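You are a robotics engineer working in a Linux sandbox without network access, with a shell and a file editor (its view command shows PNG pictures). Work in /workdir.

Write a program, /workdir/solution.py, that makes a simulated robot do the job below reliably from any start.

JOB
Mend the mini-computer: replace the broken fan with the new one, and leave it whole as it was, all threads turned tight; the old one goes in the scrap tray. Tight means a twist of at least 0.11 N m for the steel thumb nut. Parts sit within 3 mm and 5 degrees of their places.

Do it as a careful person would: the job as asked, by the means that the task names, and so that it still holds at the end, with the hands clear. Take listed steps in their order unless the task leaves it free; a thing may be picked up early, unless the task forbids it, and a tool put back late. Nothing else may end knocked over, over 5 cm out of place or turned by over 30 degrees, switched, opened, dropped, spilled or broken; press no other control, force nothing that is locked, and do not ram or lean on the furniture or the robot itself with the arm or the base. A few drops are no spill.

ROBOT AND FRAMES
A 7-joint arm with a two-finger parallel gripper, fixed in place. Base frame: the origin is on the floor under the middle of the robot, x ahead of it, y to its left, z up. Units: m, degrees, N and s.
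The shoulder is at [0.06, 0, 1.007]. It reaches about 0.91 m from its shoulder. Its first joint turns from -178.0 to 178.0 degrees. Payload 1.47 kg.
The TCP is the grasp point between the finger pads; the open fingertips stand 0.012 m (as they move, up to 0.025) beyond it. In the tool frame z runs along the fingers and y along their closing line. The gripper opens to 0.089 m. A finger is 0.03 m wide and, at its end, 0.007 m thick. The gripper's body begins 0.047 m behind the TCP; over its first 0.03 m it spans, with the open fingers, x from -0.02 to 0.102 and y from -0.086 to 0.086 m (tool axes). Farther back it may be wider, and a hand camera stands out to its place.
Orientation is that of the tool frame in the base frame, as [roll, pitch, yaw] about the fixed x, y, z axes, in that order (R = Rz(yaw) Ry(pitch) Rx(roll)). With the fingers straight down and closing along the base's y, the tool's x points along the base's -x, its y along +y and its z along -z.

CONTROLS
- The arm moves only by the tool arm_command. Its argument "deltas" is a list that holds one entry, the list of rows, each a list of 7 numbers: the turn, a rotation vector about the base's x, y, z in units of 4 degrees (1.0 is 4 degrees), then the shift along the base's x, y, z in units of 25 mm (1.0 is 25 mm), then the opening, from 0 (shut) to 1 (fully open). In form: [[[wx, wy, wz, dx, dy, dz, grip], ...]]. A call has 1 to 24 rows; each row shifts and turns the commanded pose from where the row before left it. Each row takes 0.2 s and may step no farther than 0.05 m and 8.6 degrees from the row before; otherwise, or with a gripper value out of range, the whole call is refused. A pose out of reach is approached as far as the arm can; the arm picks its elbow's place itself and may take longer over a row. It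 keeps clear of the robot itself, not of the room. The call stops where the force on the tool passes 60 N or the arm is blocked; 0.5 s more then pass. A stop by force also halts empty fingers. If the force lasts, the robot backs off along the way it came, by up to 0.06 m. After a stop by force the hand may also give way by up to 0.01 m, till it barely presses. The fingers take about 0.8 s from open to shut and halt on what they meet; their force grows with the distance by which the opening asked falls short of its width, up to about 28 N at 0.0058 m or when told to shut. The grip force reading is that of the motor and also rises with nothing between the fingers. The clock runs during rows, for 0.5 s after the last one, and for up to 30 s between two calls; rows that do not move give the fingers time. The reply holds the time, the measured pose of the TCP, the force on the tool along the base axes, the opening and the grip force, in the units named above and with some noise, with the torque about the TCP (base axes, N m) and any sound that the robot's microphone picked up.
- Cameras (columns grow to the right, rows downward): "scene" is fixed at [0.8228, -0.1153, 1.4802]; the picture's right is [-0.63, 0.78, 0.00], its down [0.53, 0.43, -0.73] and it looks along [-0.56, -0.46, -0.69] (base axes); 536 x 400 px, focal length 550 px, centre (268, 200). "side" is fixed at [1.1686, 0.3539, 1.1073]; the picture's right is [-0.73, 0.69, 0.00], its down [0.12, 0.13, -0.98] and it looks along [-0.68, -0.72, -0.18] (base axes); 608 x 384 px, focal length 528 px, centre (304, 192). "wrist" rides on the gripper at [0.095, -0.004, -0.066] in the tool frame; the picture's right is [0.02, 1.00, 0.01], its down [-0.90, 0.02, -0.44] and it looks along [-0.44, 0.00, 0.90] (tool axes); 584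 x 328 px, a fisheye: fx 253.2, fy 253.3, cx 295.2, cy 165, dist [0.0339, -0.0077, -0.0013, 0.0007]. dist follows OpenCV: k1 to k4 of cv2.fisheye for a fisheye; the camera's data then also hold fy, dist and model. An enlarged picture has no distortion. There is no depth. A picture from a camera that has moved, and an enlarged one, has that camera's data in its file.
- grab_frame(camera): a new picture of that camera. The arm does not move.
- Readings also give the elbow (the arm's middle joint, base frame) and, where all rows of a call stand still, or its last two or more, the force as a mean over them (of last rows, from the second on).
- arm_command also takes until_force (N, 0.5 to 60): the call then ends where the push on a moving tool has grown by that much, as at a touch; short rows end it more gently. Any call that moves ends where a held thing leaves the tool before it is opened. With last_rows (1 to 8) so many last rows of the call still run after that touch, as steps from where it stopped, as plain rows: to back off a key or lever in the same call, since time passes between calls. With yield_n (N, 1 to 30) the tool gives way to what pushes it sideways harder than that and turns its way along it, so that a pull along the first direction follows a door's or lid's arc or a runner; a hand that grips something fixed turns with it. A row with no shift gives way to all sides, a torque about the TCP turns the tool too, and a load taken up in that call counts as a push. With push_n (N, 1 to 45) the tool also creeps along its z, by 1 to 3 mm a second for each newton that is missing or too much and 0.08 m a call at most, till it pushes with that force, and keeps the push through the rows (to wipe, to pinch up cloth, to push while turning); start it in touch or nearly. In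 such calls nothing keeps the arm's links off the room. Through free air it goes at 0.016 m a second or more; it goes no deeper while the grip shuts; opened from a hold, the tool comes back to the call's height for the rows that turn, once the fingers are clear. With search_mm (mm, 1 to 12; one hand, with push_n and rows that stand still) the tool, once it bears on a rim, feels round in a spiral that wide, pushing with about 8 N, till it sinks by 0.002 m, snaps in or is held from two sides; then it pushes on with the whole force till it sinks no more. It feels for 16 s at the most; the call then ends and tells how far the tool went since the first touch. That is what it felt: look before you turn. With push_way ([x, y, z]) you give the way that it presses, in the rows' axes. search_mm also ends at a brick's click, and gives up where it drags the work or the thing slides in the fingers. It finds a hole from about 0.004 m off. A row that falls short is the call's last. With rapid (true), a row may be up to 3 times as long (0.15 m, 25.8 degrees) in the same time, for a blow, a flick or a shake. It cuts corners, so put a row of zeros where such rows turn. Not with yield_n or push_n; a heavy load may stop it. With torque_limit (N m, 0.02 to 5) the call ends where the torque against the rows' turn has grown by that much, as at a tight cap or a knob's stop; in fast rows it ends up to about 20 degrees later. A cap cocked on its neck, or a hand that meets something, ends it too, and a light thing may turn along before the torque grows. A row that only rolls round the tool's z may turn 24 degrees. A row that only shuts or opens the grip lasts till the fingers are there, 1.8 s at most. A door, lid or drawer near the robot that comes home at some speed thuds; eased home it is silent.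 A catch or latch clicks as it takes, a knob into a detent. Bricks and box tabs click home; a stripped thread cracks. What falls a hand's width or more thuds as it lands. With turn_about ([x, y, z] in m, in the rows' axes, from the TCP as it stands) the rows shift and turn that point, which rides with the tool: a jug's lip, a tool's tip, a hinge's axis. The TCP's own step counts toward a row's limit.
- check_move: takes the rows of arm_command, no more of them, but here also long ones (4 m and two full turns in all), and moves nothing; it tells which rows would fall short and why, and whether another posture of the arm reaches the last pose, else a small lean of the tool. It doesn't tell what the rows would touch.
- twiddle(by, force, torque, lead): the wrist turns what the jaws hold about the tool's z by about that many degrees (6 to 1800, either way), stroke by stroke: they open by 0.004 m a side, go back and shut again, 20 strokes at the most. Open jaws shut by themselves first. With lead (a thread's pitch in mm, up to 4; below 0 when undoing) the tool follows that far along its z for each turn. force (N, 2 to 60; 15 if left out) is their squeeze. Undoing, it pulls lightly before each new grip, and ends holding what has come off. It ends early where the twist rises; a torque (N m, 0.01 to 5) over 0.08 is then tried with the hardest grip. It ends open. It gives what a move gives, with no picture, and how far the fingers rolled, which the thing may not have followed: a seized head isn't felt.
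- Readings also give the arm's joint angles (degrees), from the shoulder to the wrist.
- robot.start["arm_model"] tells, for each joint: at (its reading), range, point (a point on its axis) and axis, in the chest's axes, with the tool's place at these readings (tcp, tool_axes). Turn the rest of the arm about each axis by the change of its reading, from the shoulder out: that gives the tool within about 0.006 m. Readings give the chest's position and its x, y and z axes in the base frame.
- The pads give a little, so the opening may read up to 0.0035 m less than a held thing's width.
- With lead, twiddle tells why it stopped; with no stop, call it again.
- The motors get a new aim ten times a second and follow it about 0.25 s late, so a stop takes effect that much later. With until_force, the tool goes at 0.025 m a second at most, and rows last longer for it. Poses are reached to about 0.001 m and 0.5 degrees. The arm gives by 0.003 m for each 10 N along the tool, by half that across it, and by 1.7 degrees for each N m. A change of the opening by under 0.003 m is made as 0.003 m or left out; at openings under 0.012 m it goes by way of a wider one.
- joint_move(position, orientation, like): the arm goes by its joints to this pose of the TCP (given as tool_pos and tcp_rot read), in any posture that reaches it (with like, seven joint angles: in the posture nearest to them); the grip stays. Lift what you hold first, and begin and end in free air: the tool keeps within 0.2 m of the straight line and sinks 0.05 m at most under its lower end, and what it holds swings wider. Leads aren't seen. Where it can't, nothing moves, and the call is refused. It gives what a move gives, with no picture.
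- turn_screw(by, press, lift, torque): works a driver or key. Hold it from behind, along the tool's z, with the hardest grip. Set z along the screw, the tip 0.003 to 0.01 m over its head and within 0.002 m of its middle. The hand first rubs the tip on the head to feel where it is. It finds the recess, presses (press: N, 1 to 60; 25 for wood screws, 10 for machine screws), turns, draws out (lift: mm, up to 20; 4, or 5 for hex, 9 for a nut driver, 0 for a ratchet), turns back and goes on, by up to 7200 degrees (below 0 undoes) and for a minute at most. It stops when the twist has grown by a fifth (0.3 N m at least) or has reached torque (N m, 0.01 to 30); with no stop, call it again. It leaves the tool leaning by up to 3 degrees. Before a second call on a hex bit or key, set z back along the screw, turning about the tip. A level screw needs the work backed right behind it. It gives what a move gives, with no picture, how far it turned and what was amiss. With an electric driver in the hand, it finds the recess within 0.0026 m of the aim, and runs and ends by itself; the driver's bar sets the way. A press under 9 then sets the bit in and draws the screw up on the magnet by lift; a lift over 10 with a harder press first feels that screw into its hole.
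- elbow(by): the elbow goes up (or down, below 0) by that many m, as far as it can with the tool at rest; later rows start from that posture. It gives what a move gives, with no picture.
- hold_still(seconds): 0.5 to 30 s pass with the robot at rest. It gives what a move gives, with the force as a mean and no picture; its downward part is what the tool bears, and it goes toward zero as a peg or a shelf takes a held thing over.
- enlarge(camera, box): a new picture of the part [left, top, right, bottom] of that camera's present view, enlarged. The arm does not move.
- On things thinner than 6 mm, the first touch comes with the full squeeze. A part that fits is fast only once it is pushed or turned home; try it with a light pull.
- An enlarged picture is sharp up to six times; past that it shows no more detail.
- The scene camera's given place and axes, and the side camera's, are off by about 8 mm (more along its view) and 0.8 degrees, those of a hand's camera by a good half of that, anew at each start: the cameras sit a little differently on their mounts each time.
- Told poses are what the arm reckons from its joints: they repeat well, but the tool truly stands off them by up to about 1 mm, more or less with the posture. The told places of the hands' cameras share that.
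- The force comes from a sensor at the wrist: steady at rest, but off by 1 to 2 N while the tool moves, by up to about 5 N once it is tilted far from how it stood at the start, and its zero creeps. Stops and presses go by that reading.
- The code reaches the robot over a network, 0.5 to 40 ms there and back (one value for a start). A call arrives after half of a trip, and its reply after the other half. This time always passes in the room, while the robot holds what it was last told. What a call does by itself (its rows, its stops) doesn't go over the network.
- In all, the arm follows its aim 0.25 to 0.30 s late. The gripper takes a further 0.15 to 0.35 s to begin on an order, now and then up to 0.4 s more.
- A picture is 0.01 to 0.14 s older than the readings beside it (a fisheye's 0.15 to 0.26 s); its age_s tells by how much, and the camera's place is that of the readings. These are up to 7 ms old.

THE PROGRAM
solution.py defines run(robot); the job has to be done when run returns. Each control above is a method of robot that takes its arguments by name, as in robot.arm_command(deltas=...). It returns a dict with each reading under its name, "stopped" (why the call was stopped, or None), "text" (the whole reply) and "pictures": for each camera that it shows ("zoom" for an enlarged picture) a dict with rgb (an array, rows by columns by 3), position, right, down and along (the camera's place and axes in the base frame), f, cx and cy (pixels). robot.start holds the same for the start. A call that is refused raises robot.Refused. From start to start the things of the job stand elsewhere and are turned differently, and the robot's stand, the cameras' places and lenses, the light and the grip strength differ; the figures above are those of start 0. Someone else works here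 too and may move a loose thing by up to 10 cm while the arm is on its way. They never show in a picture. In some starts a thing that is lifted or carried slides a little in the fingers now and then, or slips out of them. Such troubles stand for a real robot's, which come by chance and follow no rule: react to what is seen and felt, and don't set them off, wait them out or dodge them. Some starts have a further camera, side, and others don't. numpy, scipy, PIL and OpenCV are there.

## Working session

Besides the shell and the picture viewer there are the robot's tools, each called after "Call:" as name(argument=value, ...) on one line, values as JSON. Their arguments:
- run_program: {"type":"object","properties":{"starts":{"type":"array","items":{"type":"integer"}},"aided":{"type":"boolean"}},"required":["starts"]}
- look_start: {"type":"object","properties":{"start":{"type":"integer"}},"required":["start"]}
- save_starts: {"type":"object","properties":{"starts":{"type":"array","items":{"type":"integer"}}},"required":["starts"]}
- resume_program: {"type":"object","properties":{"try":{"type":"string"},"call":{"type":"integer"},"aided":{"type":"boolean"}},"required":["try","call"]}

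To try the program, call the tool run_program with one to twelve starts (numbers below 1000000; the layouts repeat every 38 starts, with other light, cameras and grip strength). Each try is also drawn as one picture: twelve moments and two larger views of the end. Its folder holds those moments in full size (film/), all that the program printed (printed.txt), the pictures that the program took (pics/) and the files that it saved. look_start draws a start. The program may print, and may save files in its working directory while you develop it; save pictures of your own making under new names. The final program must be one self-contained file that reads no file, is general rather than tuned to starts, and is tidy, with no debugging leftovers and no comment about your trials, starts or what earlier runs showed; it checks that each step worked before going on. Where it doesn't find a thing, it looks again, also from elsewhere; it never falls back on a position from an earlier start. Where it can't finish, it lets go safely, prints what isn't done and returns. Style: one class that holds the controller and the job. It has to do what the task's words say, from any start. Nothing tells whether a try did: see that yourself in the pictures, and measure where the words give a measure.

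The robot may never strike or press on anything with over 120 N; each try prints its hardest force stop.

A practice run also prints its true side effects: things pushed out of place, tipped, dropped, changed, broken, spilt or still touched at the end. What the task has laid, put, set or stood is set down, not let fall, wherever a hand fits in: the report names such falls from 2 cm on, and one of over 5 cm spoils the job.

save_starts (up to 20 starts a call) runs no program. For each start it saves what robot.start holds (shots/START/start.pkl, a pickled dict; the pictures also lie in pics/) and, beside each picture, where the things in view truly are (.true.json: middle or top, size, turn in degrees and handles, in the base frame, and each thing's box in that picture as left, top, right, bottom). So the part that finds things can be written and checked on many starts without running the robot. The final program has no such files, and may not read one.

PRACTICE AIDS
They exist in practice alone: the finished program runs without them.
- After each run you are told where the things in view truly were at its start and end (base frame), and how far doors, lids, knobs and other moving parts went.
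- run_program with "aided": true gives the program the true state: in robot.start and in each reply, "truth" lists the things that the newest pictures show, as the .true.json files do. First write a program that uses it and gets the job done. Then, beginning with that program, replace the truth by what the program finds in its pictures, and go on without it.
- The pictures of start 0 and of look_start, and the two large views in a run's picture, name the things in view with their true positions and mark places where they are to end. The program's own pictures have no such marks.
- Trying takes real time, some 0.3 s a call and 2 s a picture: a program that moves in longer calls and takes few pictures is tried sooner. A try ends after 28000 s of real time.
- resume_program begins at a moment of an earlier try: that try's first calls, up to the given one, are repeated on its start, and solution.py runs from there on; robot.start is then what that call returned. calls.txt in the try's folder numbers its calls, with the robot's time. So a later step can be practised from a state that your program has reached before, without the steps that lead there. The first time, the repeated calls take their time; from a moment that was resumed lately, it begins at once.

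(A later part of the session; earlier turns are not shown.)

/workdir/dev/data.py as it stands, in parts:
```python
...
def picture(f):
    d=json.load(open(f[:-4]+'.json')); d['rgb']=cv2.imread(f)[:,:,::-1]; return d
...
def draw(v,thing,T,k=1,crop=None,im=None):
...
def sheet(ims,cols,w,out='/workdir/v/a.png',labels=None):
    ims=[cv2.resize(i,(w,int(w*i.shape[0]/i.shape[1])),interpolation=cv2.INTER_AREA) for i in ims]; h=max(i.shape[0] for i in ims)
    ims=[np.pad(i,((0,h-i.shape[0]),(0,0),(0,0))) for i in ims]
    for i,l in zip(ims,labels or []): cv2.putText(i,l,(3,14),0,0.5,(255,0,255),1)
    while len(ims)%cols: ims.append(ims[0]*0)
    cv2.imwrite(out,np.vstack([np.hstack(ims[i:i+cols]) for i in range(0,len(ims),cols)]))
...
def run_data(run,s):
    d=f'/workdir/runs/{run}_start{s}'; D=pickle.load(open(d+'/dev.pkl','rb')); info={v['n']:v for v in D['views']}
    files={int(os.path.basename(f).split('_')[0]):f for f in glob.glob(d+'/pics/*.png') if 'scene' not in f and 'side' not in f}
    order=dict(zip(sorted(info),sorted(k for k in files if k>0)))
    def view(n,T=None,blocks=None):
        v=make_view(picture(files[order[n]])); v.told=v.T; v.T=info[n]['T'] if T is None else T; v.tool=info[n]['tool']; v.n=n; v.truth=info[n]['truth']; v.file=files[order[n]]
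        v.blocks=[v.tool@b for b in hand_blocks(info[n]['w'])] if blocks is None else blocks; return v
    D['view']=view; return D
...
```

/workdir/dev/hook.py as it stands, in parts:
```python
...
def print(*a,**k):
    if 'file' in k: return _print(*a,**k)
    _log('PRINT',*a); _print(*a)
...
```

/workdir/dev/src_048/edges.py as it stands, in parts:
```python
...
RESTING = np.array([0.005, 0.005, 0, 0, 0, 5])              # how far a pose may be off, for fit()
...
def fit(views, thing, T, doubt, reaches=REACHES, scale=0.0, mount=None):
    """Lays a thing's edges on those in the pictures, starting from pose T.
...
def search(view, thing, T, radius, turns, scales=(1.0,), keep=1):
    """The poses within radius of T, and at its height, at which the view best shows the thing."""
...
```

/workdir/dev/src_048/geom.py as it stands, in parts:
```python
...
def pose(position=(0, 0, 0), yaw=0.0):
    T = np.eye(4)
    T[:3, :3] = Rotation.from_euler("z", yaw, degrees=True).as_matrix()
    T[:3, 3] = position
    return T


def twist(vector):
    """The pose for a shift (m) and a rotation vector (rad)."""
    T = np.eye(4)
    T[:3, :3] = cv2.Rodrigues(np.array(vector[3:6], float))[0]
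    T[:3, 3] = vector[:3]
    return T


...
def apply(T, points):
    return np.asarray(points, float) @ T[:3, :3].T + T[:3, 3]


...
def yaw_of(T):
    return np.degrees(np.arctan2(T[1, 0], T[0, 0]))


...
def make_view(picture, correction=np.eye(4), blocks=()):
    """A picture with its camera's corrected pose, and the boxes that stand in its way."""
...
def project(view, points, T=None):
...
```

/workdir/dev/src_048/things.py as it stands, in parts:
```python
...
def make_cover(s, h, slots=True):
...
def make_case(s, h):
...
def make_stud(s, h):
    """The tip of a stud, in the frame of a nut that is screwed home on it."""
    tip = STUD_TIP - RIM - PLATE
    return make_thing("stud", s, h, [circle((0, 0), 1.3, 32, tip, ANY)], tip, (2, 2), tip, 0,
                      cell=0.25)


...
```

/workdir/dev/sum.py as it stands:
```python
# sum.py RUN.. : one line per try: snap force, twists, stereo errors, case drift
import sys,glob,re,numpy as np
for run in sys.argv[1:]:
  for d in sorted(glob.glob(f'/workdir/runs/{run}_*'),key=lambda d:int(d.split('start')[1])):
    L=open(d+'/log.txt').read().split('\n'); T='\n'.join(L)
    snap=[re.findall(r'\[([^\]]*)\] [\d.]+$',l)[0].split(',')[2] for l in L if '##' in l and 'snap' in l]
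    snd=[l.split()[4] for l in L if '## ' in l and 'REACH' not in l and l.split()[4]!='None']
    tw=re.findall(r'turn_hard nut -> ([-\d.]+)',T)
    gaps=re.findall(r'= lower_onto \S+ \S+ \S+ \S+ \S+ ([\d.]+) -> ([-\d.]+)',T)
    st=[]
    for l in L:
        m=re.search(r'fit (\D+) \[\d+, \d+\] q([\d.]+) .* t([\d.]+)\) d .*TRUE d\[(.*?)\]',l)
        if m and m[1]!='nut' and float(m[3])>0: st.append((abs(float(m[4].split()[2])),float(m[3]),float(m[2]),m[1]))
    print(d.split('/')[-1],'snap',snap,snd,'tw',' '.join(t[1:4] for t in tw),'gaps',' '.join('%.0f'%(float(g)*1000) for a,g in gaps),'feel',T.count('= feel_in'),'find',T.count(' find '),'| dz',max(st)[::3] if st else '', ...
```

```bash
cd /workdir && python - <<'EOF'
exec(open('/workdir/dev/data.py').read())
ims=[];labs=[]
for n in (769,790,810,891,944):
    f=f'/workdir/runs/049_start205/pics/{n}_zoom.png'
    if not os.path.exists(f): f=min(glob.glob('/workdir/runs/049_start205/pics/*zoom.png'),key=lambda g:abs(int(os.path.basename(g).split('_')[0])-n))
    ims.append(cv2.imread(f)); labs.append(os.path.basename(f))
ims.append(np.ascontiguousarray(run_data('050','205')['view'](765).rgb[:,:,::-1])); labs.append('050')
sheet(ims,6,220,labels=labs)
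print(sorted(int(os.path.basename(g).split('_')[0]) for g in glob.glob('/workdir/runs/049_start205/pics/*zoom.png'))[-22:])
EOF
```

```text
[675, 680, 696, 703, 789, 792, 797, 805, 819, 826, 848, 868, 890, 910, 931, 951, 970, 973, 979, 985, 998, 1005]
```

View /workdir/v/a.png

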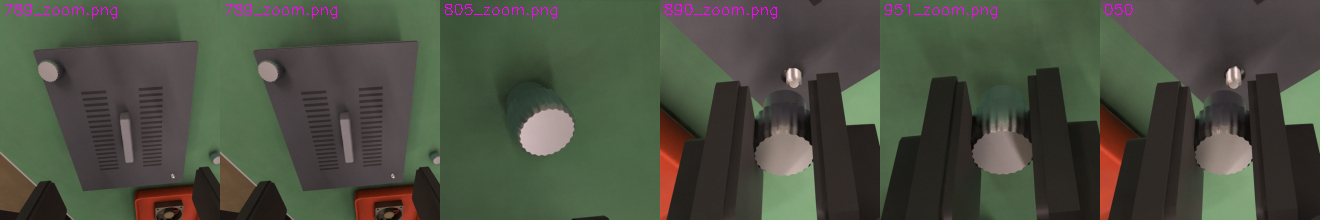

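```bash
cd /workdir && cat > /tmp/s.py <<'EOF'
exec(open('/workdir/dev/data.py').read())
import re
c=np.array(re.findall(r'corr \[(.*?)\]',open('/workdir/runs/050_start205/log.txt').read())[-1].split(),float); C=twist(np.r_[c[:3]/1000,np.radians(c[3:])])
D=run_data('050','205'); f=[f for f in D['fits'] if f['name']=='stud'][-1]; stud=make_stud(*f['mm'][1:]*1000)
ims=[];labs=[]
for n in (826,848,868,890,910,931,1005,0):
    v=make_view(picture(f'/workdir/runs/049_start205/pics/{n}_zoom.png'),C) if n else D['view'](765); v.blocks=[]
    g=search(v,stud,f['T'],0.004,[0])[0]; r=fit([v],stud,g.T,RESTING*[1,1,0,0,0,0],(0.0005,0.0004))
    print(n,round(float(g.score),2),round(r.quality,2),(r.T[:3,3]*1000).round(1),'cam',(v.T[:3,3]*1000).round(1))
    p=project(v,apply(f['T'],(0,0,stud.top))).astype(int); im=draw(v,stud,r.T,k=3); ims.append(im[max(0,p[1]*3-150):p[1]*3+150,p[0]*3-150:p[0]*3+150]); labs.append(str(n))
sheet(ims,4,260,labels=labs)
EOF
python /tmp/s.py; grep -h "fit stud" runs/0[345]*/log.txt | grep -oE "q[01]\.[0-9]" | sort | uniq -c; for d in runs/0[345]*/log.txt; do n=$(grep -c "fit stud" $d); [ $n -gt 2 ] && echo -n "$d:$n "; done
```

```text
826 0.85 0.91 [ 512.1 -200.6  812.4] cam [ 526.  -114.7  926.6]
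848 0.83 0.81 [ 512.1 -200.7  812.4] cam [ 525.5 -115.5  928.5]
868 0.91 0.88 [ 512.3 -200.6  812.4] cam [ 525.3 -113.9  928.9]
890 0.83 0.94 [ 512.2 -200.8  812.4] cam [ 526.4 -115.2  928.3]
910 0.84 0.84 [ 512.2 -200.6  812.4] cam [ 527.2 -114.   928.2]
931 0.87 1.0 [ 512.  -200.7  812.4] cam [ 525.2 -115.2  928. ]
1005 0.83 0.94 [ 512.4 -201.4  812.4] cam [ 529.  -119.6  927.1]
0 0.81 0.84 [ 511.5 -200.9  812.4] cam [ 525.9 -115.6  926.1]
      4 q0.0
      5 q0.6
     20 q0.7
     38 q0.8
     23 q0.9
      1 q1.0
runs/035_start48/log.txt:3 runs/035_start69/log.txt:3 
```

View /workdir/v/a.png

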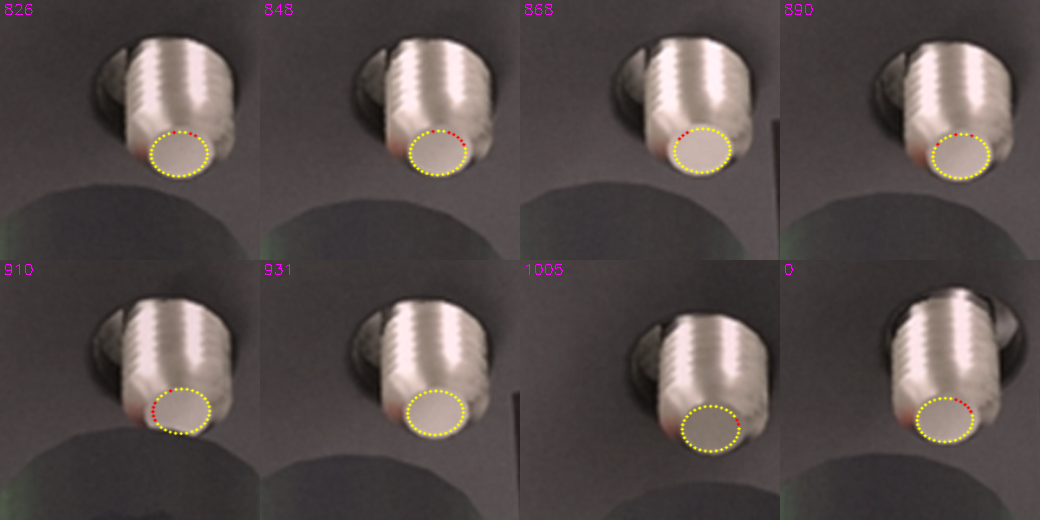

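```bash
cd /workdir && cat > /tmp/s.py <<'EOF'
exec(open('/workdir/dev/data.py').read())
import re
c=np.array(re.findall(r'corr \[(.*?)\]',open('/workdir/runs/050_start207/log.txt').read())[-1].split(),float); C=twist(np.r_[c[:3]/1000,np.radians(c[3:])])
D=run_data('050','207'); mm=D['fits'][-1]['mm']; table=D['plan0'][2]
times=[l.split()[1] for l in open('/workdir/runs/049_start207/calls.txt') if 'enlarge' in l]
fs=sorted(glob.glob('/workdir/runs/049_start207/pics/*zoom.png'),key=lambda g:int(os.path.basename(g).split('_')[0]))
for t,f in zip(times,fs):
    v=make_view(picture(f),C)
    for th,z in ((make_cover(*mm[1:]*1000),55*mm[2]),(make_case(*mm[1:]*1000),0)):
        T=pose((0.339,-0.62,table+z),-24)
        try: g=search(v,th,T,0.02,[-2,-1,0,1,2])[0]; r=fit([v],th,g.T,RESTING)
        except Exception: continue
        if r.quality>0.75: print(t,th.name,round(r.quality,2),(r.T[:2,3]*1000).round(1),round(yaw_of(r.T),1),end=' | '); break
EOF
python /tmp/s.py; echo; grep -E "remove_nut|start_nut|tighten|wind nut" runs/050_start207/log.txt | sed -E 's/ +/ /g' | cut -c1-140 | head -8
```

```text
4.6 cover 1.0 [ 336.9 -623.7] -23.9 | 8.2 cover 1.0 [ 337.1 -623.5] -23.9 | 11.3 cover 0.95 [ 337.  -624.1] -23.8 | 14.2 cover 0.97 [ 336.8 -624.1] -23.9 | 19.0 cover 0.98 [ 336.8 -624.4] -23.9 | 23.8 cover 0.96 [ 336.8 -624.2] -23.9 | 28.7 cover 0.98 [ 336.8 -623.9] -23.9 | 83.6 cover 0.8 [ 323.9 -618.7] -24.0 | 101.5 cover 0.95 [ 336.9 -624. ] -23.9 | 105.2 cover 0.95 [ 337.1 -623.8] -23.9 | 404.8 cover 0.96 [ 337.1 -624. ] -23.9 | 407.4 cover 0.95 [ 337.  -623.8] -23.8 | 569.7 cover 0.96 [ 337.  -624.3] -23.8 | 572.2 cover 0.94 [ 336.9 -623.8] -23.8 | 621.1 case 0.91 [ 336.7 -624. ] -23.9 | 622.4 case 0.95 [ 336.7 -624. ] -23.9 | 672.2 case 0.85 [ 336.8 -623.4] -23.9 | 673.4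 case 0.95 [ 336.9 -623.4] -23.8 | 747.5 case 0.9 [ 336.6 -623.2] -23.9 | 813.5 case 0.79 [ 337.  -623.2] -23.9 | 845.8 case 0.81 [ 337.1 -623.3] -23.8 | 907.1 case 0.91 [ 341.9 -614.8] -24.3 | 967.3 cover 0.96 [ 342.4 -614.7] -24.0 | 969.9 cover 0.97 [ 342.4 -614.4] -23.9 | 972.5 cover 0.96 [ 342.3 -614.6] -24.0 | 975.1 cover 0.97 [ 342.5 -614.3] -23.9 | 1296.0 cover 0.96 [ 342.9 -614.6] -24.2 | 1299.6 cover 0.96 [ 342.9 -614.1] -24.2 | 
 97.2 remove_nut nut 
 135.2 = wind nut -96.1577 -> False tool (438.5 -595.8 810.8 y-105.5 t2.9) F[0. 0. 0.] Tq[-0.01, 0.02, 0.0] w27.6 ff0
 138.2 = wind nut 0.0000 -> False tool (438.6 -595.7 810.9 y-105.4 t2.9) F[ 0.09 -0.16 0.05] Tq[0.03, 0.04, 0.0] w27.6 ff0
 145.7 = wind nut 96 0.0000 -> False tool (436.9 -597.2 811.2 y-9.7 t3.1) F[ 0.1 -0.7 0. ] Tq[0.03, 0.03, 0.01] w18.9 ff28
 155.3 = wind nut -96.1577 -> False tool (438.7 -596.0 811.3 y-105.9 t3.0) F[ 0.3 0. -0.2] Tq[0.0, 0.04, 0.0] w27.3 ff0
 162.6 = wind nut 96 0.0000 -> False tool (437.1 -597.0 811.3 y-9.6 t3.0) F[-0.2 0.1 2.2] Tq[0.02, 0.07, 0.0] w18.9 ff28
 173.7 = wind nut -96.1577 -> False tool (438.6 -595.7 810.5 y-105.7 t3.0) F[-0.1 0.1 -0.1] Tq[-0.01, -0.01, 0.0] w27.6 ff0
 181.2 = wind nut 96 0.0000 -> False tool (437.2 -597.0 811.2 y-9.5 t3.0) F[ 0.2 -0.4 0.2] Tq[0.03, 0.02, 0.01] w18.9 ff28
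```

```bash
cd /workdir && cmp solution.py dev/final_049.py && echo same && wc -l solution.py && python -c "import ast;ast.parse(open('solution.py').read());print('parses')" && grep -n "open(\|pickle\|imwrite\|truth\|\.save(" solution.py; grep -n "^class \|^def run" solution.py; python dev/lint.py
```

```text
same
1754 solution.py
parses
697:class FanJob:
1753:def run(robot):
no such attr set()
long lines []
```

```bash
cd /workdir && grep -n -i "#" solution.py | head -80; echo ---; grep -n -i "trial\|practice\|earlier\|debug\|start [0-9]\|TODO" solution.py; echo ---; sed -n 1,30p solution.py; echo ...; tail -70 solution.py
```

```text
15:# ---------------------------------------------------------------- poses (4 x 4 matrices)
104:# ---------------------------------------------------------------- cameras
136:# ---------------------------------------------------------------- colours
188:# ---------------------------------------------------------------- edge models
189:# A shape has a row for each sample of its edges: point, outward normal, tangent, cue, side and
190:# rounding. The cue tells how the inside differs from the outside. With side NEAR or FAR the
191:# sample counts only where the wall under it is turned towards the camera, or away from it.
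198:RESTING = np.array([0.005, 0.005, 0, 0, 0, 5])              # how far a pose may be off, for fit()
204:SURE, CERTAIN = 0.6, 0.78   # the share of a thing's edges that has to be found
484:# ---------------------------------------------------------------- the things of the job
485:# Sizes are given in mm for a computer of standard size; s and h scale them in plan and in
486:# height. A thing's frame lies in the middle of its underside, with x along its length.
688:# ---------------------------------------------------------------- the controller and the job
692:LEAD = 0.00075 / 360        # a nut's travel for each degree
693:TIGHT = 0.11                # N m
713:    # ------------------------------------------------------------ moving
819:    # ------------------------------------------------------------ keeping clear
870:    # ------------------------------------------------------------ looking
1028:    # ------------------------------------------------------------ taking and setting down
1253:    # ------------------------------------------------------------ getting to know the place
1412:    # ------------------------------------------------------------ the nuts
1499:        # Only near the cover's edge is there room for the hand to lie that low.
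1588:    # ------------------------------------------------------------ inside the case
1692:    # ------------------------------------------------------------ the job
---
694:TRIAL_SHIFTS = np.array([[0, 0], [0, 0], [1, 0], [-1, 0], [0, 1], [0, -1]]) * 0.0008
1531:        for shift in TRIAL_SHIFTS:
---
"""Replaces the fan of a mini-computer: nuts, cover, clamp and fan come off and go back on."""
from functools import lru_cache
from itertools import product
from types import SimpleNamespace

import cv2
import numpy as np
from scipy import ndimage
from scipy.spatial.transform import Rotation

FULL_OPENING = 0.089
UP = np.array([0.0, 0.0, 1.0])


# ---------------------------------------------------------------- poses (4 x 4 matrices)

def pose(position=(0, 0, 0), yaw=0.0):
    T = np.eye(4)
    T[:3, :3] = Rotation.from_euler("z", yaw, degrees=True).as_matrix()
    T[:3, 3] = position
    return T


def twist(vector):
    """The pose for a shift (m) and a rotation vector (rad)."""
    T = np.eye(4)
    T[:3, :3] = cv2.Rodrigues(np.array(vector[3:6], float))[0]
    T[:3, 3] = vector[:3]
    return T

...
        if not self.insert(thing):
            self.put_aside(thing)
            raise InterruptedError(f"the {thing.name} doesn't go in")
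        self.release((self.case.T @ thing.home)[2, 3])
        if not self.in_place(thing):
            raise InterruptedError(f"the {thing.name} doesn't sit in its place")

    # ------------------------------------------------------------ the job

    def recover(self):
        """Gets the hand into free air after a step was disturbed."""
        self.now = self.robot.hold_still(seconds=1.5)
        if self.has_lost():
            thing, self.held = self.held, None
            thing.T, thing.fallen = levelled(self.tool @ self.in_hand, self.table), True
        if self.held:
            self.lift()
        else:
            self.set_opening(max(self.opening, self.now["grip_width"] + 0.009))
            T = shifted(self.aim, UP * 0.02)
            self.move(self.within_reach(T) if self.stretch(T) > 0.015 else T, step=0.005)

    def attempt(self, step, *arguments):
        for _ in range(TRIES):
            try:
                if self.disturbed:
                    self.recover()
                self.disturbed = False
                step(*arguments)
                return True
            except (InterruptedError, self.robot.Refused) as trouble:
                print(f"Disturbed: {trouble}")
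                self.disturbed = True
        return False

    def let_go(self):
        """Sets down whatever is still held, and takes the hand clear."""
        if self.held and not self.attempt(self.put_aside, self.held) and self.held:
            self.advance(at_height(self.aim, self.table), step=0.002)
            self.release(self.table)
        self.set_opening(max(self.opening, self.now["grip_width"] + 0.009))
        self.rise(0.08, step=0.01)

    def steps(self):
        yield "finding the computer", self.survey
        yield "finding the scrap tray", self.find_tray
        yield "finding the new fan", self.find_new_fan
        for nut in self.nuts:
            yield "taking off the nuts", self.remove_nut, nut
        yield "taking off the cover", self.put_aside, self.cover
        yield "finding the clamp", self.learn_seat, self.clamp
        yield "taking out the clamp", self.put_aside, self.clamp
        yield "finding the broken fan", self.learn_seat, self.old_fan
        yield "scrapping the broken fan", self.scrap, self.old_fan
        for part in (self.new_fan, self.clamp, self.cover):
            yield f"fitting the {part.name}", self.install, part
        for nut in self.nuts:
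            yield "tightening the nuts", self.fasten, nut

    def work(self):
        for name, *step in self.steps():
            if not self.attempt(*step):
                self.undone.append(f"{name}, and all that comes after it")
                break
        self.attempt(self.let_go)
        print(f"Not done: {'; '.join(self.undone)}." if self.undone else "Done.")


def run(robot):
    FanJob(robot).work()
```

```bash
cd /workdir && python dev/sum.py 049 2>&1 | cut -c1-260 | head -80
```

```text
Traceback (most recent call last):
  File "/workdir/dev/sum.py", line 5, in <module>
    L=open(d+'/log.txt').read().split('\n'); T='\n'.join(L)
      ~~~~^^^^^^^^^^^^^^
FileNotFoundError: [Errno 2] No such file or directory: '/workdir/runs/049_start200/log.txt'
```

```bash
cd /workdir && for d in runs/049_start*; do echo "== $d: $(tr '\n' '|' < $d/printed.txt | cut -c1-300)"; done
```

```text
== runs/049_start200: Done.|
== runs/049_start201: Done.|
== runs/049_start202: Done.|
== runs/049_start203: Done.|
== runs/049_start204: Done.|
== runs/049_start205: Disturbed: the nut's thread doesn't catch|Done.|
== runs/049_start206: Done.|
== runs/049_start207: Done.|
== runs/049_start208: Done.|
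== runs/049_start209: Done.|
== runs/049_start210: Done.|
== runs/049_start211: Done.|
```

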